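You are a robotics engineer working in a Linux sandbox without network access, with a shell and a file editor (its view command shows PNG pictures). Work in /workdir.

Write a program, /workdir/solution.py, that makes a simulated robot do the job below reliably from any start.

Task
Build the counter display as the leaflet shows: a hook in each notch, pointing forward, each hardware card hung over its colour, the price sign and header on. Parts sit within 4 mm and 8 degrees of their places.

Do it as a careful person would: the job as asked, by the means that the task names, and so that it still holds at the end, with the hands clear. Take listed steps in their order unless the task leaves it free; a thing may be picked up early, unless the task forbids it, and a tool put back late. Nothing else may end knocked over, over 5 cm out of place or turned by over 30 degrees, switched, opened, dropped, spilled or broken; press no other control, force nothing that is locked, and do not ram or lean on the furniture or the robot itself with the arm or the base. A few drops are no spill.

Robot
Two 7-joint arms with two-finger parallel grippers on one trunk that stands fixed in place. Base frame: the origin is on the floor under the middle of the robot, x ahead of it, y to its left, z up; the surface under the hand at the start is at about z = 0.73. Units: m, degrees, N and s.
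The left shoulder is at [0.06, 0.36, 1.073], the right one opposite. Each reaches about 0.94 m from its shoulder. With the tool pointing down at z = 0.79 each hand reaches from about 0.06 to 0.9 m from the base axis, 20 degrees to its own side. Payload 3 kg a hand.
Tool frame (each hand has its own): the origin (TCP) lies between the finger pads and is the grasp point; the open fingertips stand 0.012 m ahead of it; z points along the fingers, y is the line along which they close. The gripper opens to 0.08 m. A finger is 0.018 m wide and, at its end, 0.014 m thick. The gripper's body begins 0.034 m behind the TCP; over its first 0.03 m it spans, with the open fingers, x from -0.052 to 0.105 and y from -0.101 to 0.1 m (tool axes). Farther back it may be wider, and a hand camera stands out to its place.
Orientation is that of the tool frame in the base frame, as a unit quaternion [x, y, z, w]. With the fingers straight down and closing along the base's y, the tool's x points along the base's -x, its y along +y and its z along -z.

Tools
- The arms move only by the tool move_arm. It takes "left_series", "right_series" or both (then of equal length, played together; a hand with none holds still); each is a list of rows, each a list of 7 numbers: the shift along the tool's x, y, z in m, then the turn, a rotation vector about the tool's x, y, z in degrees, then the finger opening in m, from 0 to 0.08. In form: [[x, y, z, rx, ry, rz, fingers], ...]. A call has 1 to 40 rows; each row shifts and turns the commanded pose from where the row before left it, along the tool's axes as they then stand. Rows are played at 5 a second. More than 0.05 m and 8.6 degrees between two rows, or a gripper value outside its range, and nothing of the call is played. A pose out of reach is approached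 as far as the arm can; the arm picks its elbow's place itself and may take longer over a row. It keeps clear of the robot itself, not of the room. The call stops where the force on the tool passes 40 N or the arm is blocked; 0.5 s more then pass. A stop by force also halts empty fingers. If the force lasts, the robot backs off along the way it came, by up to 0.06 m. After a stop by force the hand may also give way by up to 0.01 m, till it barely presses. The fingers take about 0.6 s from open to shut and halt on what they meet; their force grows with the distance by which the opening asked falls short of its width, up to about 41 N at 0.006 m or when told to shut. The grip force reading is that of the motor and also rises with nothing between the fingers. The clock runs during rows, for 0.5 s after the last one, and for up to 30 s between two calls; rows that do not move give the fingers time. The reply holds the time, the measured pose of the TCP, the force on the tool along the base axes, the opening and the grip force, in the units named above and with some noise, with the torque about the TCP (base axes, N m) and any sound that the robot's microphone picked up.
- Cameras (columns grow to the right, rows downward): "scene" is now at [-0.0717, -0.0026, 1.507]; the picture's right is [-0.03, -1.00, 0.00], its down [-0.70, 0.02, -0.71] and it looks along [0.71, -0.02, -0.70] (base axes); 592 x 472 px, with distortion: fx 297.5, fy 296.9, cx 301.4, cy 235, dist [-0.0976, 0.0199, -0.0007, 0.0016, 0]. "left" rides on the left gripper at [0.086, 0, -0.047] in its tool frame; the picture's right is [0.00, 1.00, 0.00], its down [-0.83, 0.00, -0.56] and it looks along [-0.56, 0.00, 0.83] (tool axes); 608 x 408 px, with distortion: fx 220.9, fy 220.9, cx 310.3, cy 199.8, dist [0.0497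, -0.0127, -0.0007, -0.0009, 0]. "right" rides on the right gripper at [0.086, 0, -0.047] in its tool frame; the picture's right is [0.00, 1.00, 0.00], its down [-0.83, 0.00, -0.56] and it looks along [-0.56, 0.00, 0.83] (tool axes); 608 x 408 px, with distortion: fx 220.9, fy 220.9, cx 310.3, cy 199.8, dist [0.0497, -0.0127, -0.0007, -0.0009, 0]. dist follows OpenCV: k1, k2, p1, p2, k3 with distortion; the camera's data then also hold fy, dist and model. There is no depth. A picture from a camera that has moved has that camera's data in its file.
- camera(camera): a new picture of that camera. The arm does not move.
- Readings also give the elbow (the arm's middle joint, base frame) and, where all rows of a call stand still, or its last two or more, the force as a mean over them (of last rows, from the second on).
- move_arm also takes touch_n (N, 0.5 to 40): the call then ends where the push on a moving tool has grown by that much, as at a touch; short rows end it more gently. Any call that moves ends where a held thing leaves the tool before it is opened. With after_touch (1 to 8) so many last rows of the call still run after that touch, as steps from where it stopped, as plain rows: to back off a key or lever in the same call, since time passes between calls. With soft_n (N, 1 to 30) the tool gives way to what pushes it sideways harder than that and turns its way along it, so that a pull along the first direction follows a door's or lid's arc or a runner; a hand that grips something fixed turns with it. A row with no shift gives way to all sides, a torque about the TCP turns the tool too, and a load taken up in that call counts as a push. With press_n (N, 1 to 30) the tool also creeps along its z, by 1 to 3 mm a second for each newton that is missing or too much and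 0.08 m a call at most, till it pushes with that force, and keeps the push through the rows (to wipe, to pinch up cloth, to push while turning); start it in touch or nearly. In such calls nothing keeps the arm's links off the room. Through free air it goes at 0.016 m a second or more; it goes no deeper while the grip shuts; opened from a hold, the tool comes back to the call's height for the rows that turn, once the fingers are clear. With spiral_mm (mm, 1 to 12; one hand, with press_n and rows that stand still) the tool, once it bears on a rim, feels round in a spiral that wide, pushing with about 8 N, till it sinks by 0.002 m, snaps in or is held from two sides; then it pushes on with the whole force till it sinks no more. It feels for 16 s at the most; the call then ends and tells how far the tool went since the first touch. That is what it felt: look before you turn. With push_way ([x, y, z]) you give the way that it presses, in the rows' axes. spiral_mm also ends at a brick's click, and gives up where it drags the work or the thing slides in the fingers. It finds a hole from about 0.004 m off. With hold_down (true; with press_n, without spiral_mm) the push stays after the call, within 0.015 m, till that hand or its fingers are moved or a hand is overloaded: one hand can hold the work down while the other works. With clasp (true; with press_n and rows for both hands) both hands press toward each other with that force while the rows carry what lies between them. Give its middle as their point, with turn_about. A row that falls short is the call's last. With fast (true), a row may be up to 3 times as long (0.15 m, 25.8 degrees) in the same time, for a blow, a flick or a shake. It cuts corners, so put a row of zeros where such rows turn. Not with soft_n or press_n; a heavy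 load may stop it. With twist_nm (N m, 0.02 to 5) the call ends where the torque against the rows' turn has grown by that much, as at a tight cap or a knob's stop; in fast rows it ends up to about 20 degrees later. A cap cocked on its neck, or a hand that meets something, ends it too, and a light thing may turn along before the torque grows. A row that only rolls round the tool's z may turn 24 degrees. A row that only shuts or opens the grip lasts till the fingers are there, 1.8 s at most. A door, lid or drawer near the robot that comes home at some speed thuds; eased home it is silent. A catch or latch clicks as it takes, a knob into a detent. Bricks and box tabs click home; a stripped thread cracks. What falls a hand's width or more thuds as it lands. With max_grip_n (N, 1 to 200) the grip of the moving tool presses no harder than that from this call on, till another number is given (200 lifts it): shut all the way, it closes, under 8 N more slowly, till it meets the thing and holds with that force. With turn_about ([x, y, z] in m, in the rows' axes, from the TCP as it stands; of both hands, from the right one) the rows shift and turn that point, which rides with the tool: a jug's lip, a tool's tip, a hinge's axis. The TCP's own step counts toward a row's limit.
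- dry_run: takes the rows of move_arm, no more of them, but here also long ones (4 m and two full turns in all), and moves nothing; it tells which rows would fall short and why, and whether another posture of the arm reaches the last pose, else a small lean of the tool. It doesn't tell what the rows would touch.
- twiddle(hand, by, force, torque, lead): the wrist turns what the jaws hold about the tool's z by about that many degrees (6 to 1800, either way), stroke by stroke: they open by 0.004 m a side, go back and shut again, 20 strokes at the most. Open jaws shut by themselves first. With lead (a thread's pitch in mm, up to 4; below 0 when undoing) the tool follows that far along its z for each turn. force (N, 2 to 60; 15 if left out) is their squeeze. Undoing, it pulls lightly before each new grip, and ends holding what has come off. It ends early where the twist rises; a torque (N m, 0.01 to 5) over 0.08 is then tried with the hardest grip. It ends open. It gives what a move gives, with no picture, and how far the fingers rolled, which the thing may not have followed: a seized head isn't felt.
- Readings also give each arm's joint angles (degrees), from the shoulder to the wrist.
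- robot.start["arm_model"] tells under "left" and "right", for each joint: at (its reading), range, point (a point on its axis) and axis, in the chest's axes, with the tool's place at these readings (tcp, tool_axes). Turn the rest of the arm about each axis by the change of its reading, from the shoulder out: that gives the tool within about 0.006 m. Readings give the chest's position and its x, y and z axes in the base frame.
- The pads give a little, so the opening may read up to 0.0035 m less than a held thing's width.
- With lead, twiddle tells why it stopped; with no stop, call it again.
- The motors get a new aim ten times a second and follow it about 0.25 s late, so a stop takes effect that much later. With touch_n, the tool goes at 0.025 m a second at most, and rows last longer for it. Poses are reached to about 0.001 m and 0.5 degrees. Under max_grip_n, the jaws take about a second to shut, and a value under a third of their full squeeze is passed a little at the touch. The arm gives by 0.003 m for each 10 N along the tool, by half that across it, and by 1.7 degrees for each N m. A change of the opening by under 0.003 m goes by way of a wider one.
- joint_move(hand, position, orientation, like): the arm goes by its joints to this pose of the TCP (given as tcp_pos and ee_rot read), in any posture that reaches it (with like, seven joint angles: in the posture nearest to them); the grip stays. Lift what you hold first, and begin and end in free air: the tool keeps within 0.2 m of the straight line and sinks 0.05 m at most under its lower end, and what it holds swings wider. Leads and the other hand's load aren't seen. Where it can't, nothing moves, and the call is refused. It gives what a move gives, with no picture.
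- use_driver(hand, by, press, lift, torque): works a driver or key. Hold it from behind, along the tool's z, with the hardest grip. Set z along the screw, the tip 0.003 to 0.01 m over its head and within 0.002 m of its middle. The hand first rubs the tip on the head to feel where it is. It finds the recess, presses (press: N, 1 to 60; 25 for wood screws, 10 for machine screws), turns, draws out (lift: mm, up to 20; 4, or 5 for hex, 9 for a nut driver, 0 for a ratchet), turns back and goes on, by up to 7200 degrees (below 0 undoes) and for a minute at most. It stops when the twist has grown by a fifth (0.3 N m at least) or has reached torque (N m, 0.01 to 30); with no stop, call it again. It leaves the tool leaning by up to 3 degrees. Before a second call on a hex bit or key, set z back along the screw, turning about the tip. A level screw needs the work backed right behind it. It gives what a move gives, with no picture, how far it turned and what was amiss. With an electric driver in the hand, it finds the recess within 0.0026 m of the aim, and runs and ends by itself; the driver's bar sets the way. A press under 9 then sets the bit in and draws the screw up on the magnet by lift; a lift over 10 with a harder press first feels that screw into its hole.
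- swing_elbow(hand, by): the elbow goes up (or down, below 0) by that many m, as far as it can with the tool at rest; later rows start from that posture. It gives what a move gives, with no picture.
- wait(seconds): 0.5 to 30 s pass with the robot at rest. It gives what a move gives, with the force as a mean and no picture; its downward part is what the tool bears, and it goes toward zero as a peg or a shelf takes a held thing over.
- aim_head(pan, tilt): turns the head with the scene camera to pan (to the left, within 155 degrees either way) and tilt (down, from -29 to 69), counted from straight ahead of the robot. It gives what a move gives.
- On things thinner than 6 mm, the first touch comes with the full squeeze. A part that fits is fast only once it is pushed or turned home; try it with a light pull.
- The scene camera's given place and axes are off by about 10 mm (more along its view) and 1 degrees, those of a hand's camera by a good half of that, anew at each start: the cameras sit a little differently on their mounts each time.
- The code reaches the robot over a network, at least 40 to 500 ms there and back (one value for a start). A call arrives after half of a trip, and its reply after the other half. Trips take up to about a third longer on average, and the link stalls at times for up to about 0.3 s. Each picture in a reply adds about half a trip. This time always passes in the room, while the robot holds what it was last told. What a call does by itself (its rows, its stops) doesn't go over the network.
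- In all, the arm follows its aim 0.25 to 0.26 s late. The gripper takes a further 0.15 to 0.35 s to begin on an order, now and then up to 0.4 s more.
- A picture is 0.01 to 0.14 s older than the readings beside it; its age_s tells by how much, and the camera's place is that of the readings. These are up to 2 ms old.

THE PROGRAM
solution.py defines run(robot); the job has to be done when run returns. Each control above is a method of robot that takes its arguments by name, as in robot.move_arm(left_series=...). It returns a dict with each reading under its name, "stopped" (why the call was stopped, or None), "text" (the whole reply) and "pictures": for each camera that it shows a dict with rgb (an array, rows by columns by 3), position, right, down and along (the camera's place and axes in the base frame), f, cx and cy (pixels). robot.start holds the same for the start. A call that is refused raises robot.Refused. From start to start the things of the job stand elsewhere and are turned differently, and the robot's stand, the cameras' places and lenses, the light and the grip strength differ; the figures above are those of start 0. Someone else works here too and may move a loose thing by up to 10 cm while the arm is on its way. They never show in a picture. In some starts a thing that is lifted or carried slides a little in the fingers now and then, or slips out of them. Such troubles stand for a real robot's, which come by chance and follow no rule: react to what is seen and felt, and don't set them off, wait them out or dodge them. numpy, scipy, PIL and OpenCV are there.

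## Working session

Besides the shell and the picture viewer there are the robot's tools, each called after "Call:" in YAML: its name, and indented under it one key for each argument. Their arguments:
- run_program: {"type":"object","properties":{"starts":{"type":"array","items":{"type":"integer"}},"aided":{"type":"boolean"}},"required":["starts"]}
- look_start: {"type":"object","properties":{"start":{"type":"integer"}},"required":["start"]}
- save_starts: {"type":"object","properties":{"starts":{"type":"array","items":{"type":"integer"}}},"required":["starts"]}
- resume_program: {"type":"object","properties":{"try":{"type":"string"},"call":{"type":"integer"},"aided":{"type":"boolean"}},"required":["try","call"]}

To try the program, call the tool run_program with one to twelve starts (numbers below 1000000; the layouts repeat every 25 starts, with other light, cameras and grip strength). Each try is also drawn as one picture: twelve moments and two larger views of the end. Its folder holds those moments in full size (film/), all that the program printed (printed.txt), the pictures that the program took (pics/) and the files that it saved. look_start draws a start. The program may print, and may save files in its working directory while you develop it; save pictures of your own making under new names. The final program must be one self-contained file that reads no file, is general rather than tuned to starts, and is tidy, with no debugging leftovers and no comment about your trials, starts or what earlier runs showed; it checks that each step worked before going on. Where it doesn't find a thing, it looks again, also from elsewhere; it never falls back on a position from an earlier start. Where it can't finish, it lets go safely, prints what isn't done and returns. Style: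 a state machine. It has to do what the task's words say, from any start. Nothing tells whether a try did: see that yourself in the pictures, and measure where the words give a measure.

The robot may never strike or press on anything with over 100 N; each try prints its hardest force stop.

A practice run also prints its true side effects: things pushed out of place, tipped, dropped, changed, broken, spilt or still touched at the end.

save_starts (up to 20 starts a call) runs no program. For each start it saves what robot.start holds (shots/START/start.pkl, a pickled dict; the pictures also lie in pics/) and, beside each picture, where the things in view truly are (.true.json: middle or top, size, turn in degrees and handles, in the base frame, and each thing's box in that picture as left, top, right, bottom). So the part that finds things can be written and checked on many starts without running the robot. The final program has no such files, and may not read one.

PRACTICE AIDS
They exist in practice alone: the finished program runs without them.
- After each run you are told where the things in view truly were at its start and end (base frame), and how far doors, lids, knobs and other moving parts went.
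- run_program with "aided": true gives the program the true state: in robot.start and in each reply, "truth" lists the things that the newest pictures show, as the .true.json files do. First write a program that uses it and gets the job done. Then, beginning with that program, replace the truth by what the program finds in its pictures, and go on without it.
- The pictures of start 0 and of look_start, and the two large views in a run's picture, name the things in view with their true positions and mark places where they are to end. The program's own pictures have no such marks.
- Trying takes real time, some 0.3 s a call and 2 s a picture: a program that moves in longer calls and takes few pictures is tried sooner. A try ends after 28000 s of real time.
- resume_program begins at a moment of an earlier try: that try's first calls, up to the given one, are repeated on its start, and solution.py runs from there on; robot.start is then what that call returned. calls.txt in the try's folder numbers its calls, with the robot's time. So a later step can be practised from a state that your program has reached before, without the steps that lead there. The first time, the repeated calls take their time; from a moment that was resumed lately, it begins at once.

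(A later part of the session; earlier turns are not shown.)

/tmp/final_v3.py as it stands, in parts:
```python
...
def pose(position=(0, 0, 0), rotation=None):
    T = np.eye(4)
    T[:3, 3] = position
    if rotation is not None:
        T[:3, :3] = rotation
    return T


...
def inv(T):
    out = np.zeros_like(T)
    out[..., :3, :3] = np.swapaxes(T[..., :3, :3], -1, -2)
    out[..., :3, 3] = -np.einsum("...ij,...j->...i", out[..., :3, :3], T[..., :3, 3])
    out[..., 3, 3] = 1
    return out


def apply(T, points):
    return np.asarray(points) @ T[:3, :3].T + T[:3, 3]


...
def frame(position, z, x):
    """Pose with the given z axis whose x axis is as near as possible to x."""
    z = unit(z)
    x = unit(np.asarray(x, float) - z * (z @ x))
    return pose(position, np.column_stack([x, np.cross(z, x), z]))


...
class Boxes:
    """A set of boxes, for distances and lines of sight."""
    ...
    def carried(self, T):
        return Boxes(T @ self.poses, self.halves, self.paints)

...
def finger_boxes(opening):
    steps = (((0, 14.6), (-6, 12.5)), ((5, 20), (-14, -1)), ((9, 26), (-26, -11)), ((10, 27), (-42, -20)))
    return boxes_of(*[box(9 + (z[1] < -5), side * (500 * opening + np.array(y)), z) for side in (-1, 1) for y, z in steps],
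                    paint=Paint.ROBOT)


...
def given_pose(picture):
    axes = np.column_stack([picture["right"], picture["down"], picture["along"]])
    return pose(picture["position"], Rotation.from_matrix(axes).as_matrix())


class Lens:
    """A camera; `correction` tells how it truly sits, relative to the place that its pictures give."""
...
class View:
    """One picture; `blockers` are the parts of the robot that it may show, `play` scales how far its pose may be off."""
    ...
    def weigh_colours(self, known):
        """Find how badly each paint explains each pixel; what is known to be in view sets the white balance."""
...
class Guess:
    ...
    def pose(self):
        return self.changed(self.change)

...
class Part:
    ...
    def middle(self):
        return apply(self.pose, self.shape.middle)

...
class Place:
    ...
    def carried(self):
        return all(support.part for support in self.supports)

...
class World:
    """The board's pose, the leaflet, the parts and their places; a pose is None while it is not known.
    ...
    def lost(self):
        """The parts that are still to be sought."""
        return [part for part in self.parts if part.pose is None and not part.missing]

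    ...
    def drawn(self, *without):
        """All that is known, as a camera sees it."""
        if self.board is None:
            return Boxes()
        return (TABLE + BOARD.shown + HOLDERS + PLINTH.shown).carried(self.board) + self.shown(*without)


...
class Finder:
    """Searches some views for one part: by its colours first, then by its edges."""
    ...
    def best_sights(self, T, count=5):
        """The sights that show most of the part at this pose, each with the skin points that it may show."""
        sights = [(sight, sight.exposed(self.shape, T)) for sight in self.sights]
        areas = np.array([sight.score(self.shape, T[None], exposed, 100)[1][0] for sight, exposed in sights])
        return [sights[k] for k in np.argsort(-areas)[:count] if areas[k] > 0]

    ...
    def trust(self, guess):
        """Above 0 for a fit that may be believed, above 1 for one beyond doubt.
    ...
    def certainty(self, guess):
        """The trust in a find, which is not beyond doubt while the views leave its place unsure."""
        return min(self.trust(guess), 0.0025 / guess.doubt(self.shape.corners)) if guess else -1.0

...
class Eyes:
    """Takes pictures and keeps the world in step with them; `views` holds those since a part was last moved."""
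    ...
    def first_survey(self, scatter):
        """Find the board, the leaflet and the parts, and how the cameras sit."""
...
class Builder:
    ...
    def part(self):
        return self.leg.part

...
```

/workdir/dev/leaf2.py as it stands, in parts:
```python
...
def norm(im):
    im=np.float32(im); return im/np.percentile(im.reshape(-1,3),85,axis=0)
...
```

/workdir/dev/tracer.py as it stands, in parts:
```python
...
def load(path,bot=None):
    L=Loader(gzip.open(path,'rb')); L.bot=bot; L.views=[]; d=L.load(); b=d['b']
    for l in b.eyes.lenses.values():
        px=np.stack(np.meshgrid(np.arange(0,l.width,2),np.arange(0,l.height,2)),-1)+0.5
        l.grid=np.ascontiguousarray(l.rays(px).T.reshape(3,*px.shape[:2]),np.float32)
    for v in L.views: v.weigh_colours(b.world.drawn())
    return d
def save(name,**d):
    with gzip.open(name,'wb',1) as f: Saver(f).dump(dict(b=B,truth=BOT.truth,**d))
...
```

```bash
cd /workdir && sed -n 140,330p src/j_build.py; sed -n 150,330p src/i_eyes.py
```

```text
        return State.ROUTE

    def route(self):
        """See where the part can go as it now sits in the fingers; after many attempts, any free spot will do."""
        self.routes += 1
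        planner = self.strategy.planner(self.part)
        errand = first_of([functools.partial(planner.onward, self.leg.destination), self.plan] * (self.routes <= MOST_ROUTES)
                          + [planner.anywhere] * (self.routes <= MOST_ROUTES + 3))
        if not errand:
            self.let_go(self.arm)
            raise Trouble(f"there is nowhere to bring the {self.part.name}")
        self.leg = errand[1]
        return State.CARRY

    def carry(self):
        self.arm.other.park()
        self.arm.travel(self.leg.postures[-1])
        if self.eyes.check_hold(self.arm):
            return State.ROUTE
        return State.WATCH if self.place else State.RAKE if self.leg.destination.catch else State.SET_DOWN

    def watch(self):
        """Let the other hand look on while the part goes in."""
        self.eyes.watch(self.arm, self.leg.destination, self.leg.room())
        return State.ALIGN if self.may_go_in() else State.ROUTE

    def may_go_in(self):
        """Measure the hold and the place anew; tells whether the part has not slid and the arm still has room on its way in."""
        arm = self.arm
        if self.eyes.check_hold(arm, self.place):
            return False
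        path = self.leg.destination.renewed(self.world).paths(arm.grip.poses)[0]
        postures, _ = arm.chain.solve(path, np.tile(arm.posture, (len(path), 1)))
        return arm.link_room(postures, self.world.obstacles(self.part)).min() > 0.004

    def tool_for(self, offset):
        """The tool's pose with the held part at this offset from its seat, and nudged as it is to be by now."""
        nudge = NUDGES[self.nudges % len(NUDGES)] @ np.diag(self.place.play)[self.place.play > 0]
        return self.part.nearest(self.world.off_seat(self.place, offset + nudge)) @ self.arm.grip.poses[0]

    def back_out(self, way):
        """Draw the part out of its place along what is left of this way."""
        depth = np.linalg.norm(self.arm.pose[:3, 3] - self.tool_for(0)[:3, 3])
        self.arm.feel(*[self.tool_for(offset) for offset in way if np.linalg.norm(offset) > depth], force=15)

    def align(self):
        """Line the part up with its place by sight, just before it would touch."""
        arm, mouth = self.arm, self.place.way[-2]
        if not arm.feel(self.tool_for(mouth)):
            arm.settle(self.tool_for(mouth))
            if self.may_go_in():
                arm.settle(self.tool_for(mouth))
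                return State.INSERT
        self.back_out(self.place.way)
        return State.ROUTE

    def sunk(self):
        """The held part's height over its seat if it seems to be below it, and so must have slid up in the fingers."""
        return min(self.part.middle[2] - apply(self.world.seat(self.place), self.part.shape.middle)[2], 0)

    def insert(self):
        """Feel the part in, and see that it is in; if it meets a rim, try a little to the side."""
        arm, place = self.arm, self.place
        way = (*place.way[-3::-1], Z * (place.drop or -0.02))
        rests = arm.feel(*[self.tool_for(offset) for offset in way], step=0.0015, force=place.force) and not place.drop
        if gap(arm.pose, self.tool_for(Z * (self.sunk() if rests else place.drop)))[0] < 0.0045:
            self.eyes.check_hold(arm, place)
            if place.kind is CARD:
                arm.feel(self.tool_for(Z * place.drop), step=0.0015, force=place.force)
            if within(self.part.miss(self.world.off_seat(place, Z * (self.sunk() if rests else place.drop))), 0.0045, 7):
                return State.TRUE_UP if place.kind in (CROSSBAR, HEADER) else State.RELEASE
        self.back_out(place.way[:-1])
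        self.nudges += 1
        if self.nudges >= len(NUDGES):
            raise self.missed("does not go into its place")
        return State.ALIGN

    def true_up(self):
        """Rock both posts back and upright again: with their feet at the front of the sockets, the cards cannot lean them."""
        arm, home = self.arm, self.world.plinth @ self.place.home
        back, side = home[:3, 0], 1 if apply(inv(home), arm.pose[:3, 3])[1] > 0 else -1
        upright = moved(arm.pose, back * (back @ (apply(home, self.part.shape.middle) - self.part.middle)))
        arm.feel(moved(upright, 0.008 * back + 0.001 * Z), step=0.0008, force=6)
        nearer_post = home @ shift(y=side * POST_Y[1] / 1000)
        arm.glide(nearer_post @ turn(Z, 0.6 * side) @ inv(nearer_post) @ arm.aim, step=0.0008)
        arm.glide(moved(upright, 0.002 * back), step=0.001)
        return State.RELEASE

    def rake(self):
        """Lower the header's far socket behind a part and draw that nearer; it has to be sought again afterward."""
        arm, site = self.arm, self.leg.destination
        behind, stroke = site.paths(arm.grip.poses)[0, 2], site.way[0]
        arm.feel(moved(behind, 0.007 * Z), step=0.003, force=3)
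        if arm.pose[2, 3] < behind[2, 3] + 0.011:
            if arm.feel(moved(behind, -0.001 * Z), step=0.0013, force=1.5):
                arm.glide(moved(arm.aim, 0.002 * Z))
            start = arm.pose
            arm.feel(moved(start, -stroke), step=0.003, force=3)
            site.catch.pose = moved(site.catch.pose, arm.pose[:3, 3] - start[:3, 3])
            arm.glide(moved(arm.aim, 0.005 * unit(stroke)))
        arm.feel(moved(arm.pose, 0.06 * Z))
        self.world.lose(site.catch)
        site.catch.misses, self.routes = [], MOST_ROUTES
        site.catch.rakings += 1
        self.eyes.check_hold(arm)
        return State.ROUTE

    def set_down(self):
        self.arm.other.park()
        target = self.leg.destination.pose @ self.arm.grip.poses[0]
        if not self.arm.feel(moved(target, 0.005 * Z), force=3):
            self.arm.feel(moved(target, -0.015 * Z), step=0.0013, force=2.5)
        return State.RELEASE

    def release(self):
        self.arm.release()
        if self.arm.withdraw(STANDOFF):
            raise Trouble("the hand has met something as it drew back")
        return State.VERIFY

    def verify(self):
        """See that the part has come to rest where it should."""
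        part, place, guesses = self.part, self.place, [self.part.pose]
        self.eyes.glance(self.arm)
        if place:
            part.pose = part.nearest(self.world.rest(place))
            self.eyes.gauge(place, {})
            guesses.append(part.nearest(self.world.rest(place)))
        self.eyes.locate(part, *guesses)
        if part.pose is None:
            raise Trouble(f"the {part.name} is not where it was let go")
        if place:
            place.tries += 1
            well = self.eyes.sits_well(part, place, place.tries < 3)
            if not well:
                self.eyes.look_at_part(part)
                well = self.eyes.sits_well(part, place, place.tries < 3)
            if well:
                place.fill(part)
            else:
                print(f"the {part.name} sits badly and is taken again")
        if part.kind is HEADER:
            self.eyes.update([other.part for other in self.world.places if other.part and other.kind is CARD])
        return State.CHOOSE

    def recover(self):
        """Get the hands free, with any part set down, and have a fresh look."""
        leg, self.inspected = self.leg, False
        if leg:
            leg.part.misses.append(leg.grip.takes[0])
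        if leg and leg.arm.load:
            if self.place:
                self.back_out(self.place.way)
            leg.arm.feel(moved(leg.arm.pose, 0.02 * Z))
            self.routes = max(self.routes, MOST_ROUTES)
            return State.ROUTE
        self.leg = None
        if self.world.leaflet.pose is None:
            return State.SURVEY
        if leg and not leg.arm.parked_now():
            leg.arm.withdraw(0.05)
            if leg.part.pose is not None:
                self.eyes.look_around(leg.part.middle)
        return State.CHOOSE

    def let_go(self, arm):
        """Lower the held part till it touches, and open the fingers."""
        part = arm.load
        arm.feel(moved(arm.pose, Z * (TABLE_HEIGHT - part.heights().min())), force=3)
        arm.release()
        self.world.lose(part)

    def inspect(self):
        """Look the display over before it is topped off; a part out of true is fitted anew, unless it carries another."""
        self.eyes.views = []
        for side in (1, 1, -1, -1):
            self.eyes.look_at(apply(self.world.board, [(0.04, side * y, z) for y in (0.03, 0.1, 0.15) for z in (0.05, 0.13, 0.19)]), 0.22)
        self.eyes.update([place.part for place in self.world.places if place.part])
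        for place in self.world.places:
            part, strictly = place.part, place.kind is PRICE and place.tries < 3
            if part and not self.world.bears(part) and not self.eyes.sits_well(part, place, strictly):
                print(f"the {part.name} sits badly and is taken again")
                place.part = None
        self.inspected = True
        return State.CHOOSE

    def finish(self):
        for arm in self.rig.arms:
            if arm.load:
                self.let_go(arm)
                arm.withdraw(STANDOFF)
        self.tour(HIGH_VIEWS, scatter)
        self.calibrate(roughly=True)
        self.world.leaflet.pose = Finder(self.world, self.world.leaflet, self.views).leaflet().pose
        doubtful = self.seek_lost()
        self.tour(CLOSE_VIEWS)
        self.calibrate(roughly=False)
        for part in self.world.known(self.world.leaflet):
            self.confirm(part)
        for part in doubtful:
            self.inspect(part)
        self.world.take_stock()

    def survey(self, scatter):
        """Look over the whole table again."""
        self.views = []
        self.tour(HIGH_VIEWS, scatter)
        self.update(self.world.known(self.world.leaflet))

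    def look_around(self, point):
        """Look at the surroundings of a point, and at the board below it, from three sides."""
        self.views = []
        below = np.r_[point[:2], self.world.board[2, 3] + 0.01]
        ring = np.array([below + 0.07 * turn(Z, degrees)[:3, 0] for degrees in range(0, 360, 30)] + 4 * [point])
        for _ in range(3):
            self.look_at(ring, 0.22)
        self.update([part for part in self.world.known(self.world.leaflet) if part.solid.distance(ring).min() < 0.06])

    def update(self, parts):
        """Check those of the parts that the views show, and seek all that are lost."""
        shown = [part for part in parts if not self.world.bears(part) and Finder(self.world, part, self.views).shows()]
        unsure = [part for part in shown if not self.confirm(part)]
        doubtful = self.seek_lost()
        for part in unsure:
            self.locate(part)
        for part in doubtful:
            self.inspect(part)
        self.world.take_stock()

    def confirm(self, part, *other_poses, least=0.0):
        """Whether the views bear out that the part is about where it is thought to be; if so, its pose is refined."""
        finder = Finder(self.world, part, self.views)
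        guess = finder.follow(*other_poses)
        if not guess:
            return False
        doubt = guess.doubt(part.shape.corners)
        has_moved = part.travel(guess.pose) > 0.003 + doubt
        if finder.trust(guess) < (1 if has_moved else least):
            return False
        if has_moved or doubt < 0.0015:
            part.pose = guess.pose
        return True

    def locate(self, part, *other_poses, busy=None):
        """Make sure where a part is: in doubt with more looks, and then by a search. It is lost if that fails."""
        for least in (0.3, 0.1):
            if self.confirm(part, *other_poses, least=least):
                return
            self.look_at_part(part, busy)
        if not self.confirm(part, *other_poses):
            self.search(part)

    def search(self, part):
        """Seek a part all over the views; tells how far the find is to be trusted."""
        finder = Finder(self.world, part, self.views)
        seats = [self.world.rest(place) for place in self.world.places
                 if place.takes(part) and place.carried() and place.part in (None, part)]
        guess = finder.search([T for T in (part.pose, part.last_seen) if T is not None][:1] + seats)
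        if guess:
            part.pose = guess.pose
        else:
            self.world.lose(part)
        return finder.certainty(guess)

    def seek_lost(self):
        """Seek the lost parts; gives the finds that are in doubt."""
        return [part for part in self.world.parts if part.pose is None and 0 < self.search(part) < 1]

    def inspect(self, part):
        """Have a closer look at a part, from two sides, and fit it afresh."""
        for _ in range(2):
            self.look_at_part(part)
        self.search(part)

    def follow_droop(self, place):
        """Note how far the hook in a place has drooped under the weight of the cards."""
        hook, fits = place.part, []
        for degrees in (0, -2.5, 2.5, 5):
            guess = Guess(hook.shape, place.found @ turn(Y, -degrees), spread_of(1.2, 1), place.found)
            adjust([guess], self.views, self.world.shown(hook))
            fits.append((guess.edge_support - 20 * bool(degrees), guess.first))
        place.found = max(fits, key=lambda fit: fit[0])[1]

    def gauge(self, place, guesses):
        """Fit the plinth, what carries a place and these guesses (by part) to the views, and the views to each other."""
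        for support in place.supports:
            if support.kind is HOOK:
                self.follow_droop(support)
            spread = spread_of(1.2, 1.5 if support.kind is HOOK else 0.3)
            guesses = {**guesses, support.part: Guess(support.part.shape, support.found, spread)}
        plinth = Guess(PLINTH, self.world.board, spread_of((1.2, 1.2, 0.8), 0.15), self.world.board @ place.home)
        self.views = adjust([plinth, *guesses.values()], self.views, self.world.shown(*guesses))
        self.world.plinth = plinth.pose
        for part, guess in guesses.items():
            part.pose = guess.pose

    def fit_load(self, arm):
        """The pose in which the views show the held part, and how far that is to be trusted."""
        finder = Finder(self.world, arm.load, self.views)
        guess = finder.in_hand(arm.pose, arm.grip)
        return guess.pose, finder.trust(guess)

    def check_hold(self, arm, place=None):
        """Measure how the held part sits in the fingers, and where a place is; tells whether the part has slid.

        What the hand's own camera shows of a slide is in doubt till the other hand has seen it from the side."""
        part, before = arm.load, arm.load.pose
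        self.glance(arm)
        if place:
            self.gauge(place, {})
        T, trust = self.fit_load(arm)
        if arm.other.parked_now() and not place and (trust < -0.6 or not within(part.miss(T), *SLIDE)):
            self.watch(arm, Site(part.pose), arm.body())
            self.glance(arm)
            T, trust = self.fit_load(arm)
        if arm.width < 0.001 and trust < -0.5:
            arm.note_slip()
        if not within(part.miss(T), 0.0015, 2.5):
            part.pose = T
            part.pose = self.fit_load(arm)[0]
        if place:
            self.gauge(place, {part: pinched(part.shape, part.pose, arm.pose, arm.grip, 1)})
        arm.hold(part, arm.grip, inv(part.pose) @ arm.pose)
        return not within(part.miss(before), *SLIDE)

    def sits_well(self, part, place, strictly):
        """Whether the views show a part in its place; strictly, with some of the tolerance to spare."""
        if part.miss(self.world.rest(place))[0] > 0.012:
            return False
        self.gauge(place, {part: Finder(self.world, part, []).loosely(part.pose, 1)})
        rest = self.world.rest(place)
        if not strictly:
            return within(part.miss(rest), *TOLERANCE)
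        sideways = abs(apply(inv(rest), part.middle)[1])
        return within(part.miss(rest), *np.multiply(TOLERANCE, 0.75)) and (part.kind is not POST or sideways < 0.0015)
```

```bash
cd /workdir && cat dev/t_hold.py | head -40; sed -n 1,60p src/i_eyes.py; sed -n 135,150p src/i_eyes.py; ls runs/030_start220/pics | head -70 | tr '\n' ' '; cat runs/030_start220/pics/$(ls runs/030_start220/pics | grep json | sed -n 5p)
```

```text
import sys; sys.path.insert(0,'/workdir/dev')
from tracer import *
for f in sys.argv[1:]:
    d=load(f); b=d['b']; w=b.world; views=b.eyes.views; out=[]
    for part in w.parts:
        if part.kind not in IN_HOLDERS: continue
        keep=part.pose; part.pose=None; F=Finder(w,part,views); part.pose=keep
        for H in F.in_holders:
            there=[p for p in w.parts if p.kind is part.kind and p.pose is not None and p.miss(H)[0]<0.006]
            if there and there[0] is not part: continue
            s=F.best_sights(H)
            if not s: continue
            g=F.fit(H,s); held=any(within(gap(g.pose@t,H),0.003,4) for t in part.kind.twins)
            out.append('%s%s %s t%.1f e%.2f/%.0f'%(part.name[:5],'*' if there else '','H' if held else '-',F.trust(g),g.edge_support/max(g.edge_length,1),g.edge_length))
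    print(f[-30:],len(views),' | '.join(out),flush=True)


# ---------------------------------------------------------------- looking

# Where the left camera stands, what it looks at (mm, in the board's frame) and where its picture's down points.
HIGH_VIEWS = [((-250, 400, 310), (-90, 380, 0), X), ((-30, 330, 300), (20, 100, 0), -Y), ((110, 400, 330), (110, 380, 0), -X),
              ((90, 130, 330), (70, 100, 0), -X), ((-150, 80, 330), (-120, 80, 0), -X), ((-170, 200, 300), (50, 150, 0), X),
              ((-50, 20, 300), (0, 220, 0), Y)]
CLOSE_VIEWS = [((30, 130, 170), (55, 20, 16), -Y), ((30, 20, 190), (55, 20, 16), -X), ((-20, -40, 160), (55, 40, 16), X + Y)]
SLIDE = (0.003, 5)
SIGHT_WAYS = np.array([(turn(Z, round_about) @ turn(Y, -up))[:3, 0]
                       for up in (5, 20, 35, 50, 65, 80) for round_about in range(0, 360, 20)])
SIGHT_FRAMES = np.array([[frame(0, -way, np.cross(way, Z)) @ turn(Z, roll) for roll in range(0, 360, 45)] for way in SIGHT_WAYS])


class Eyes:
    """Takes pictures and keeps the world in step with them; `views` holds those since a part was last moved."""

    def __init__(self, rig):
        self.rig, self.world, self.views = rig, rig.world, []
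        pictures = rig.readings["pictures"]
        self.lenses = {camera: Lens(picture) for camera, picture in pictures.items()}
        self.mounts = {arm: inv(arm.pose) @ given_pose(pictures[arm.side]) for arm in rig.arms}
        self.random = np.random.default_rng(0)

    def picture(self, camera, blockers):
        view = View(self.rig.robot.camera(camera=camera)["pictures"][camera], self.lenses[camera], blockers)
        view.weigh_colours(self.world.drawn())
        return view

    def shoot(self, arm):
        view = self.picture(arm.side, finger_boxes(arm.width).carried(arm.pose) + arm.other.body())
        self.views = self.views[-19:] + [view]
        return view

    def glance(self, arm):
        """Fresh views: from a working arm, whose readings or load set the frame, and from the other one if that is watching."""
        self.views = []
        self.shoot(arm).play = 1.5 if arm.load else 0.1
        if not arm.other.parked_now():
            self.shoot(arm.other).play = 4

    def point(self, arm, cameras, shunned=Boxes()):
        """Bring a hand's camera to the first of these poses that the arm can get to; tells whether there was one."""
        tools = cameras @ inv(self.mounts[arm])
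        tools = tools[np.isfinite(arm.chain.ease(tools))]
        obstacles = self.world.obstacles() + self.world.hiding_room() + arm.other.body() + shunned
        batches = (some[arm.hand().gaps(some, obstacles, 0.03) > 0.018][:24] for some in np.array_split(tools, 1 + len(tools) // 50))
        reached = (arm.reach(some[:, None], obstacles) for some in batches if len(some))
        for posture in itertools.islice((q for postures, costs in reached for q in postures[costs < 2.5][:2, 0]), 4):
            way = arm.route(posture)
            if way is not None:
                arm.follow(way)
                return True
        return False

    def tour(self, stops, scatter=0.0):
        """Take a picture with each hand from each of the stops, or from as near to it as there is room."""
        for arm in self.rig.arms:
            mirror = np.array([1, arm.outward[1], 1])
            if min(sum(view.lens is self.lenses[arm.side] for view, _, _ in sightings) for arm in self.rig.arms) < 8:
                self.world.board = None
                raise Trouble("the hands' cameras see too little of the plinth")
            self.world.board = align_patches(self.world.board, sightings)
        plinth = Guess(PLINTH, self.world.board, spread_of(5, (0.01, 0.01, 1)))
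        adjust([plinth], self.views, self.world.shown(), lenses=[self.lenses[arm.side] for arm in self.rig.arms])
        self.world.board = self.world.plinth = plinth.pose
        for view in self.views:
            view.weigh_colours(self.world.drawn())

    def first_survey(self, scatter):
        """Find the board, the leaflet and the parts, and how the cameras sit."""
        if self.world.board is None:
            self.world.board = self.find_board()
        self.views = []
        self.tour(HIGH_VIEWS, scatter)
000_left.json 000_left.png 000_right.json 000_right.png 000_scene.json 000_scene.png 004_scene.json 004_scene.png 006_left.json 006_left.png 008_left.json 008_left.png 012_left.json 012_left.png 015_left.json 015_left.png 018_left.json 018_left.png 020_left.json 020_left.png 023_left.json 023_left.png 027_right.json 027_right.png 029_right.json 029_right.png 033_right.json 033_right.png 036_right.json 036_right.png 039_right.json 039_right.png 041_right.json 041_right.png 044_right.json 044_right.png 049_left.json 049_left.png 051_left.json 051_left.png 054_left.json 054_left.png 060_right.json 060_right.png 063_right.json 063_right.png 065_right.json 065_right.png 071_left.json 071_left.png 074_left.json 074_left.png 083_left.json 083_left.png 085_left.json 085_left.png 086_right.json 086_right.png 090_left.json 090_left.png 092_left.json 092_left.png 093_right.json 093_right.png 096_left.json 096_left.png 097_right.json 097_right.png 1004_left.json 1004_left.png {"position": [0.4528, 0.3712, 1.0499], "right": [-0.0043, 0.9971, -0.0754], "down": [0.8896, 0.0383, 0.4551], "along": [0.4567, -0.0651, -0.8872], "f": 220.9, "cx": 310.3, "cy": 199.8, "fy": 220.9, "dist": [0.0497, -0.0127, -0.0007, -0.0009, 0], "model": "radial", "age_s": 0.025}
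```

```bash
cd /workdir && grep -n "def search" -A42 src/f_z_find.py; grep -n "def trust" -A26 src/f_z_find.py; grep -n "def certainty" -A12 src/f_z_find.py; grep -n "haunts" src/*.py; grep -n "def take_stock" -A22 src/f_world.py; grep -n "def lose" -A10 src/f_world.py; grep -n "class View" -A32 src/e_view.py
```

```text
329:    def search(self, likely=()):
330-        """The surest fit at one of the likely poses, in one of the board's holders or anywhere else, if there is one."""
331-        fits = []
332-        for T, sights in self.leads([*likely, *self.in_holders]):
333-            guess = self.fit(T, sights)
334-            if self.trust(guess) > 0 and guess.area > 200 and self.supported(guess.pose, 0.006):
335-                fits.append(guess)
336-                if self.certainty(guess) > 1:
337-                    break
338-        return max(fits, key=self.certainty, default=None)
339-
340-    def shows(self):
341-        """Whether the views show enough of where the part is thought to be to tell if it is there."""
342-        T = self.part.pose
343-        for sight, exposed in self.best_sights(T, 1):
344-            facing = ((apply(inv(T), sight.view.eye) - self.shape.skin) * self.shape.normals).sum(1) > 0
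345-            local = apply(inv(sight.view.camera) @ T, self.shape.skin[exposed]).T
346-            return (sight.gains(local, self.shape.paints[exposed])[1].sum() > 0.45 * facing.sum()
347-                    and sight.score(self.shape, T[None], exposed, 300)[1][0] > 250)
348-        return False
349-
350-    def follow(self, *other_poses):
351-        """The best fit near the part's pose or near the other poses at which it may be."""
352-        sights = self.best_sights(self.part.pose)
353-        if not sights:
354-            return None
355-        best = max((self.polish(self.loosely(T, 1.5), sights) for T in (self.part.pose, *other_poses)),
356-                   key=lambda guess: guess.merit)
357-        if self.trust(best) < 1:
358-            starts = [self.climb(self.loosely(self.part.pose, mm, 0.01), sights, 6) for mm in (2, 4)]
359-            starts += [self.lowered(T) for T in (*starts, self.straightened(self.part.pose))]
360-            other = self.improve(best, starts, sights)
361-            best = other if self.trust(other) > self.trust(best) + 0.3 else best
362-        return self.levelled(best, sights)
363-
364-    def slid_by_edges(self, tool, grip):
365-        """A few poses to which the part may have slid a little between the pads of a tool, going by its edges."""
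366-        T, arcs = self.part.pose, np.arange(-24, 25) * 0.0016
367-        radius = np.linalg.norm(apply(inv(tool) @ T, self.shape.corners)[:, ::2], axis=1).max()
368-        turned = np.array([tool @ turn(Y, np.degrees(arc / radius)) @ inv(tool) @ T for arc in arcs])
369-        shifts = np.array(list(itertools.product(np.arange(-12, 13) * 0.0013, repeat=2))) @ tool[:3, [0, 2]].T
370-        gains = sum(sight.edge_gains(self.shape, T, turned, shifts) for sight in self.sights)
371-        gains -= 1000 * np.hypot(arcs[:, None] / 2, np.linalg.norm(shifts, axis=1))
235:    def trust(self, guess):
236-        """Above 0 for a fit that may be believed, above 1 for one beyond doubt.
237-
238-        Light and shade can belie a colour, so very good edges are enough, except for the cards, which are all of one shape;
239-        for a part that stands in its holder, good ones are."""
240-        if not guess or not guess.area:
241-            return -1.0
242-        by_edges = ((guess.edge_support - 10) / max(guess.edge_length, 1) - (0.27 if self.part.colour else 0.36)) / 0.16
243-        by_colours = guess.gain / guess.area - 0.5
244-        by_both = min(by_edges, by_colours + min(guess.edge_length / 800, 0.7) * max(by_edges - 1, 0))
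245-        held = any(within(gap(guess.pose @ twin, T), 0.003, 4) for T in self.in_holders for twin in self.part.kind.twins)
246-        return by_both if self.part.colour or guess.edge_length < 200 else max(by_both, by_edges - (0.4 if held else 1))
247-
248-    def certainty(self, guess):
249-        """The trust in a find, which is not beyond doubt while the views leave its place unsure."""
250-        return min(self.trust(guess), 0.0025 / guess.doubt(self.shape.corners)) if guess else -1.0
251-
252-    def spun(self, T, sights, count):
253-        """The best of all the ways in which a hook may lie with its saddle at the same spot."""
254-        turns = np.array([turn(Z, degrees) for degrees in range(0, 360, 4)])
255-        pitches = np.array([turn(axis, degrees) for axis, degrees in ((Y, 0), (Y, 12), (Y, -12), (Y, 26), (X, 25), (X, -25))])
256-        R = (turns[:, None, None] @ pitches[:, None] @ HOOK.rests).reshape(-1, 4, 4)[:, :3, :3]
257-        centre = self.core.mean(0)
258-        poses = np.tile(np.eye(4), (len(R), 1, 1))
259-        poses[:, :3, :3], poses[:, :3, 3] = R, apply(T, centre) - R @ centre
260-        poses[:, 2, 3] += np.clip(self.world.sunk(self.shape, poses), -0.004, 0.004)
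261-        gain = self.rate(poses, [(sight, np.arange(len(self.shape.skin))) for sight, _ in sights], 250)
248:    def certainty(self, guess):
249-        """The trust in a find, which is not beyond doubt while the views leave its place unsure."""
250-        return min(self.trust(guess), 0.0025 / guess.doubt(self.shape.corners)) if guess else -1.0
251-
252-    def spun(self, T, sights, count):
253-        """The best of all the ways in which a hook may lie with its saddle at the same spot."""
254-        turns = np.array([turn(Z, degrees) for degrees in range(0, 360, 4)])
255-        pitches = np.array([turn(axis, degrees) for axis, degrees in ((Y, 0), (Y, 12), (Y, -12), (Y, 26), (X, 25), (X, -25))])
256-        R = (turns[:, None, None] @ pitches[:, None] @ HOOK.rests).reshape(-1, 4, 4)[:, :3, :3]
257-        centre = self.core.mean(0)
258-        poses = np.tile(np.eye(4), (len(R), 1, 1))
259-        poses[:, :3, :3], poses[:, :3, 3] = R, apply(T, centre) - R @ centre
260-        poses[:, 2, 3] += np.clip(self.world.sunk(self.shape, poses), -0.004, 0.004)
src/f_world.py:211:    def haunts(self):
src/f_world.py:217:        return UNSEEN_PART.carried(self.board) if len(self.haunts()) else Boxes()
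src/h_plan.py:267:            poses, merits = self.spots(self.world.haunts(), rest)
149:    def take_stock(self):
150-        """Note which parts have left their places, and which have come to sit in one."""
151-        for place in self.places:
152-            if place.part and not (place.carried() and within(place.part.miss(place.found), *np.multiply(TOLERANCE, 1.5))):
153-                place.part = None
154-            for part in self.loose():
155-                if (not place.part and place.carried() and place.takes(part)
156-                        and within(part.miss(self.rest(place)), *np.multiply(TOLERANCE, 0.9))):
157-                    place.fill(part)
158-
159-    def seat(self, place):
160-        """The pose in which a part fits the place, as its supports really stand."""
161-        home = self.plinth @ place.home
162-        if not place.supports or not place.carried():
163-            return home
164-        if len(place.supports) == 1:
165-            support = place.supports[0]
166-            return support.part.like(self.board @ support.home) @ inv(support.home) @ place.home
167-        right, left = (apply(support.part.pose, POST.shape.high * Z) for support in place.supports)
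168-        return frame((*(right + left)[:2] / 2, home[2, 3]), Z, np.cross(left - right, Z))
169-
170-    def off_seat(self, place, offset):
171-        """The pose of a part at this offset from its seat; a card stays plumb, however its hook may droop."""
136:    def lose(self, part):
137-        self.vacate(part)
138-        part.pose, part.last_seen = None, part.last_seen if part.pose is None else part.pose
139-
140-    def bears(self, part):
141-        """Whether the part carries another one that is in its place, and so must be in its own."""
142-        return any(place.part and support.part is part for place in self.places for support in place.supports)
143-
144-    def hanger(self, part):
145-        """The card's place on whose hook the part hangs, well or badly, if there is one."""
146-        return next((place for place in self.places if part.kind is place.kind is CARD and place.carried()
85:class View:
86-    """One picture; `blockers` are the parts of the robot that it may show, `play` scales how far its pose may be off."""
87-
88-    def __init__(self, picture, lens, blockers):
89-        self.rgb = np.ascontiguousarray(picture["rgb"][..., :3])
90-        self.given, self.lens, self.blockers, self.play = given_pose(picture), lens, blockers, 1.0
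91-        self.tone = cv2.GaussianBlur((np.float32(self.rgb) / 255) ** 1.6, (0, 0), 0.5)
92-        self.costs = self.least_costs = None
93-
94-    @property
95-    def camera(self):
96-        return self.given @ self.lens.correction
97-
98-    @property
99-    def eye(self):
100-        return self.camera[:3, 3]
101-
102-    def project(self, points):
103-        """Pixels of points in the base frame, and which of them fall inside the picture."""
104-        C = self.camera
105-        u, v, inside = self.lens.project(*np.moveaxis((points - C[:3, 3]) @ C[:3, :3], -1, 0))
106-        return np.stack([u, v], -1), inside
107-
108-    def on_level(self, pixels, z):
109-        rays = self.lens.rays(pixels) @ self.camera[:3, :3].T
110-        return self.eye + rays * ((z - self.eye[2]) / np.minimum(rays[:, 2], -1e-3))[:, None]
111-
112-    def weigh_colours(self, known):
113-        """Find how badly each paint explains each pixel; what is known to be in view sets the white balance."""
114-        features = colour_features(self.rgb)
115-        depth, paints = self.render(known + self.blockers)
116-        plain = np.isin(paints, (Paint.BOARD, Paint.TABLE, Paint.TEAL))
117-        if plain.sum() > 1500:
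```

```bash
cd /workdir && sed -n 60,136p src/i_eyes.py; grep -n "def leads" -A42 src/f_z_find.py; grep -n "in_holders" -B1 -A2 src/f_z_find.py | head -30; ls runs/030_start220/pics | grep png | sort -n | sed -n 20,45p | tr '\n' ' '
```

```text
            mirror = np.array([1, arm.outward[1], 1])
            for eye, target, down in stops:
                eye, target = apply(self.world.board, np.array([eye, target]) * mirror / 1000)
                eye += scatter * self.random.uniform(-1, 1, 3) * (1, 1, 0)
                home = unit((arm.chain.shoulder - eye) * (1, 1, 0))
                shifts = sorted((rise * Z + pull * home for rise in np.arange(0, 0.1, 0.015) for pull in np.arange(0, 0.2, 0.02)),
                                key=np.linalg.norm)
                if self.point(arm, np.array([frame(eye + v, target - eye - v, np.cross(down * mirror, target - eye - v))
                                             for v in shifts])):
                    self.shoot(arm)
            arm.park()

    def vantages(self, arm, points, distance, screens, across):
        """Camera poses and their merits, the best first: from where the points are in sight and have not been seen yet.

        `across` is a line along which a look would tell most, if there is one."""
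        middle = points.mean(0)
        earlier = [view.eye - middle for view in self.views if view.project(middle)[1]]
        novelty = [min([angle(way, other) for other in earlier if np.linalg.norm(other) < 1.6 * distance] + [50]) / 50
                   for way in SIGHT_WAYS]
        in_sight = [1 - screens.hide(points, middle + distance * way).mean() for way in SIGHT_WAYS]
        merits = 3 * np.array(in_sight) + 1.5 * np.array(novelty) + 0.5 * SIGHT_WAYS[:, 2] + np.abs(SIGHT_WAYS @ across)
        further = np.array([1, 1.25, 1.55])[:, None, None]
        cameras = (SIGHT_FRAMES @ np.array([shift(z=-distance * factor) for factor in further.ravel()])[:, None, None])
        cameras = moved(cameras.reshape(-1, 4, 4), middle)
        tools = cameras @ inv(self.mounts[arm])
        merits = (np.broadcast_to(merits[:, None] - 1.5 * further, (3, *SIGHT_FRAMES.shape[:2])).ravel() + arm.chain.ease(tools)
                  + 0.15 * np.einsum("nij,ij->n", tools[:, :3, :3], arm.pose[:3, :3])
                  - np.linalg.norm(tools[:, :3, 3] - arm.pose[:3, 3], axis=1))
        order = np.argsort(-merits)[:900]
        return cameras[order], merits[order]

    def look_at(self, points, distance, part=None, busy=None):
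        """Take one more picture of the points, which may lie on a part; a busy arm stays where it is meanwhile."""
        screens = (self.world.drawn(part) + (busy.body() if busy else Boxes())).grown(-0.002)
        options = [(arm, *self.vantages(arm, points, distance, screens, 0 * Z)) for arm in self.rig.arms if arm is not busy]
        for arm, cameras, _ in sorted(options, key=lambda option: -option[2][0]):
            if not busy:
                arm.other.park()
            if self.point(arm, cameras, busy.body().grown(0.02) if busy else Boxes()):
                self.shoot(arm)
                break

    def look_at_part(self, part, busy=None):
        self.look_at(part.marks(), 0.12 + 0.4 * np.ptp(part.shape.corners), part, busy)

    def watch(self, arm, site, room):
        """Bring the other hand's camera to where it sees the held part and its site, but keeps out of the room."""
        part = arm.load
        screens = (self.world.drawn(part) + arm.body()).grown(-0.002)
        cameras, _ = self.vantages(arm.other, np.vstack([part.marks(), part.marks(site.pose)]),
                                   0.15 + 0.3 * np.ptp(part.shape.corners), screens, arm.pose[:3, 1])
        self.point(arm.other, cameras, room.grown(0.015))

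    def find_board(self):
        """Find the plinth roughly: with the head's camera, turned this way and that, or else with a hand's."""
        level = TABLE_HEIGHT - BOARD.low[2] + (PLINTH_TOP + 1) / 1000
        for pan, tilt in ((0, 45), (0, 35), (20, 45), (-20, 45), (0, 58)):
            self.rig.ask("aim_head", pan=pan, tilt=tilt)
            found = find_patches(self.picture("scene", Boxes()), level)
            if found:
                return found[0]
        for arm, ahead in itertools.product(self.rig.arms, (0.75, 0.6, 0.9)):
            eye, target = np.array([0.45, 0, 1.15]) + 0.1 * arm.outward, np.array([ahead, 0, level])
            arm.other.park()
            found = self.point(arm, frame(eye, target - eye, -Y)[None]) and find_patches(self.shoot(arm), level)
            if found:
                return found[0]
        raise Trouble("the plinth is nowhere to be seen")

    def calibrate(self, roughly):
        """Find where the board lies and how the hands' cameras sit, from the plinth in all the views."""
        if roughly:
            level = apply(self.world.board, Z * (PLINTH_TOP + 1) / 1000)[2]
            sightings = [(view, *patch) for view in self.views for found in [find_patches(view, level)] if found for patch in found[1]]
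            if min(sum(view.lens is self.lenses[arm.side] for view, _, _ in sightings) for arm in self.rig.arms) < 8:
                self.world.board = None
312:    def leads(self, likely):
313-        """Poses worth a close fit, with their sights: the likely ones that look right, then the best from all over the table."""
314-        for T in likely:
315-            sights = self.best_sights(T)
316-            if sights and self.trust(self.polish(self.loosely(T, 3), sights)) > 0:
317-                yield T, sights
318-        rough = []
319-        for T in likely + self.seeds(10):
320-            sights = self.best_sights(T)
321-            if sights:
322-                T = self.spun(T, sights, 1)[0] if self.part.kind is HOOK else T
323-                T = self.climb(self.loosely(T, 4, 0.06), [(sight, sight.exposed(self.shape, T)) for sight, _ in sights], 8)
324-                guess = self.polish(self.loosely(T, 4), sights)
325-                if guess.gain > 0 and self.supported(guess.pose, 0.012):
326-                    rough.append((guess.merit / guess.area, guess.pose, sights))
327-        yield from (found[1:] for found in sorted(rough, key=lambda found: -found[0])[:4])
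328-
329-    def search(self, likely=()):
330-        """The surest fit at one of the likely poses, in one of the board's holders or anywhere else, if there is one."""
331-        fits = []
332-        for T, sights in self.leads([*likely, *self.in_holders]):
333-            guess = self.fit(T, sights)
334-            if self.trust(guess) > 0 and guess.area > 200 and self.supported(guess.pose, 0.006):
335-                fits.append(guess)
336-                if self.certainty(guess) > 1:
337-                    break
338-        return max(fits, key=self.certainty, default=None)
339-
340-    def shows(self):
341-        """Whether the views show enough of where the part is thought to be to tell if it is there."""
342-        T = self.part.pose
343-        for sight, exposed in self.best_sights(T, 1):
344-            facing = ((apply(inv(T), sight.view.eye) - self.shape.skin) * self.shape.normals).sum(1) > 0
345-            local = apply(inv(sight.view.camera) @ T, self.shape.skin[exposed]).T
346-            return (sight.gains(local, self.shape.paints[exposed])[1].sum() > 0.45 * facing.sum()
347-                    and sight.score(self.shape, T[None], exposed, 300)[1][0] > 250)
348-        return False
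349-
350-    def follow(self, *other_poses):
351-        """The best fit near the part's pose or near the other poses at which it may be."""
352-        sights = self.best_sights(self.part.pose)
353-        if not sights:
354-            return None
127-        self.core = self.shape.skin[self.shape.paints == self.paint]
128:        self.in_holders = [world.board @ T for T in IN_HOLDERS.get(part.kind, ())]
129-
130-    def best_sights(self, T, count=5):
--
244-        by_both = min(by_edges, by_colours + min(guess.edge_length / 800, 0.7) * max(by_edges - 1, 0))
245:        held = any(within(gap(guess.pose @ twin, T), 0.003, 4) for T in self.in_holders for twin in self.part.kind.twins)
246-        return by_both if self.part.colour or guess.edge_length < 200 else max(by_both, by_edges - (0.4 if held else 1))
247-
--
331-        fits = []
332:        for T, sights in self.leads([*likely, *self.in_holders]):
333-            guess = self.fit(T, sights)
334-            if self.trust(guess) > 0 and guess.area > 200 and self.supported(guess.pose, 0.006):
051_left.png 054_left.png 060_right.png 063_right.png 065_right.png 071_left.png 074_left.png 083_left.png 085_left.png 086_right.png 090_left.png 092_left.png 093_right.png 096_left.png 097_right.png 102_left.png 103_right.png 109_left.png 110_right.png 114_left.png 115_right.png 121_left.png 123_left.png 132_left.png 137_left.png 140_left.png 
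```

```bash
cd /workdir && cat > dev/t_replay.py <<'E'
"""python dev/t_replay.py MODULE RUNDIR.. : replay the first survey of an unaided try from its saved pictures"""
import sys,glob,json,os,types,importlib.util,time
import numpy as np
from PIL import Image
spec=importlib.util.spec_from_file_location('S',sys.argv[1]); S=importlib.util.module_from_spec(spec); spec.loader.exec_module(S)
def pic(f):
    d=json.load(open(f[:-4]+'.json')); d['rgb']=np.array(Image.open(f)); return d
for run in sys.argv[2:]:
    t0=time.time()
    files=sorted(glob.glob(run+'/pics/*.png'),key=lambda f:int(os.path.basename(f).split('_')[0]))
    e=S.Eyes.__new__(S.Eyes); w=e.world=S.World(); e.views=[]
    class A:
        def __init__(s,side): s.side=side
    e.rig=types.SimpleNamespace(arms=[A('left'),A('right')],ask=lambda *a,**k:None)
    e.lenses={c:S.Lens(pic(run+'/pics/000_%s.png'%c)) for c in ('scene','left','right')}
    mount=S.frame((0.086,0,-0.047),(-0.56,0,0.83),(0,1,0))
    R=np.array([[0,1,0],[-0.83,0,-0.56],[-0.56,0,0.83]]).T; R/=np.linalg.norm(R,axis=0); mount=S.pose((0.086,0,-0.047),R)
    rest=files[3:]
    def view(f):
        c=f.split('_')[-1][:-4]; p=pic(f)
        v=S.View(p,e.lenses[c],S.Boxes() if c=='scene' else S.finger_boxes(0.08).carried(S.given_pose(p)@S.inv(mount)))
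        v.weigh_colours(w.drawn()); return v
    e.picture=lambda c,b:view(rest.pop(0))
    def tour(stops,scatter=0):
        for side in ('left','right'):
            n=0
            while n<len(stops) and rest[0].endswith(side+'.png'): e.views=e.views[-19:]+[view(rest.pop(0))]; n+=1
    e.tour=tour
    def look(part,busy=None): e.views=e.views[-19:]+[view(rest.pop(0))]
    e.look_at_part=look
    old=S.Finder.fit
    def fit(F,T,s):
        g=old(F,T,s)
        if F.part.kind is S.PRICE: print('   fit',S.apply(g.pose,F.shape.middle).round(3),'trust %.2f cert %.2f g/a %.2f area %d edges %.2f/%d'%(F.trust(g),F.certainty(g),g.gain/max(g.area,1),g.area,g.edge_support/max(g.edge_length,1),g.edge_length),flush=True)
        return g
    S.Finder.fit=fit
    e.first_survey(0); S.Finder.fit=old
    p=next(p for p in w.parts if p.kind is S.PRICE)
    print(run,'price',None if p.pose is None else p.middle.round(3),'filled',[pl.name for pl in w.places if pl.part],'lost',[q.name for q in w.lost()],'%.0fs'%(time.time()-t0),flush=True)
    if os.environ.get('KEEP'):
        import pickle; sys.modules['S']=S
        F=S.Finder(w,p,e.views)
        for T in [*F.in_holders,w.rest(next(pl for pl in w.places if pl.kind is S.PRICE))]:
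            s=F.best_sights(T); g=F.fit(T,s); print('   at',S.apply(T,F.shape.middle).round(3),'->',S.apply(g.pose,F.shape.middle).round(3),'trust %.2f cert %.2f g/a %.2f edges %.2f/%d'%(F.trust(g),F.certainty(g),g.gain/max(g.area,1),g.edge_support/max(g.edge_length,1),g.edge_length))
E
KEEP=1 timeout 200 python dev/t_replay.py /tmp/final_v3.py runs/030_start220
```

```text
   fit [ 0.626 -0.331  0.761] trust 1.98 cert 1.98 g/a 1.24 area 3483 edges 0.75/857
runs/030_start220 price [ 0.626 -0.331  0.761] filled [] lost [] 34s
   at [ 0.626 -0.331  0.761] -> [ 0.626 -0.331  0.761] trust 1.76 cert 1.76 g/a 1.30 edges 0.72/773
   at [ 0.749 -0.031  0.777] -> [ 0.752 -0.034  0.779] trust -1.91 cert -1.91 g/a -3.12 edges 0.23/917
```

```bash
cd /workdir && python - <<'E'
from PIL import Image, ImageDraw
import glob,os
fs=sorted(glob.glob('runs/030_start220/film/*.png'))
W=Image.new('RGB',(4*480,3*300))
for k,f in enumerate(fs):
    im=Image.open(f).convert('RGB'); w,h=im.size
    c=im.crop((int(w*.28),int(h*.25),int(w*.85),int(h*.65))).resize((480,300),Image.LANCZOS); ImageDraw.Draw(c).text((4,4),os.path.basename(f),fill='yellow'); W.paste(c,(k%4*480,k//4*300))
W.save('/tmp/f220.png')
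import json,numpy as np
calls={int(l.split()[0]):l.split()[1] for l in open('runs/030_start220/calls.txt')}
ps=sorted(glob.glob('runs/030_start220/pics/*.png'),key=lambda f:int(os.path.basename(f).split('_')[0]))
sel=[f for f in ps if 70<int(os.path.basename(f).split('_')[0])<330]
print(len(sel))
W=Image.new('RGB',(10*200,9*134))
for k,f in enumerate(sel[:90]):
    n=int(os.path.basename(f).split('_')[0]); c=Image.open(f).convert('RGB').resize((200,134),Image.LANCZOS); ImageDraw.Draw(c).text((2,2),os.path.basename(f)[:-4]+' '+calls.get(n,''),fill='yellow'); W.paste(c,(k%10*200,k//10*134))
W.save('/tmp/p220.png')
E
```

```text
77
```

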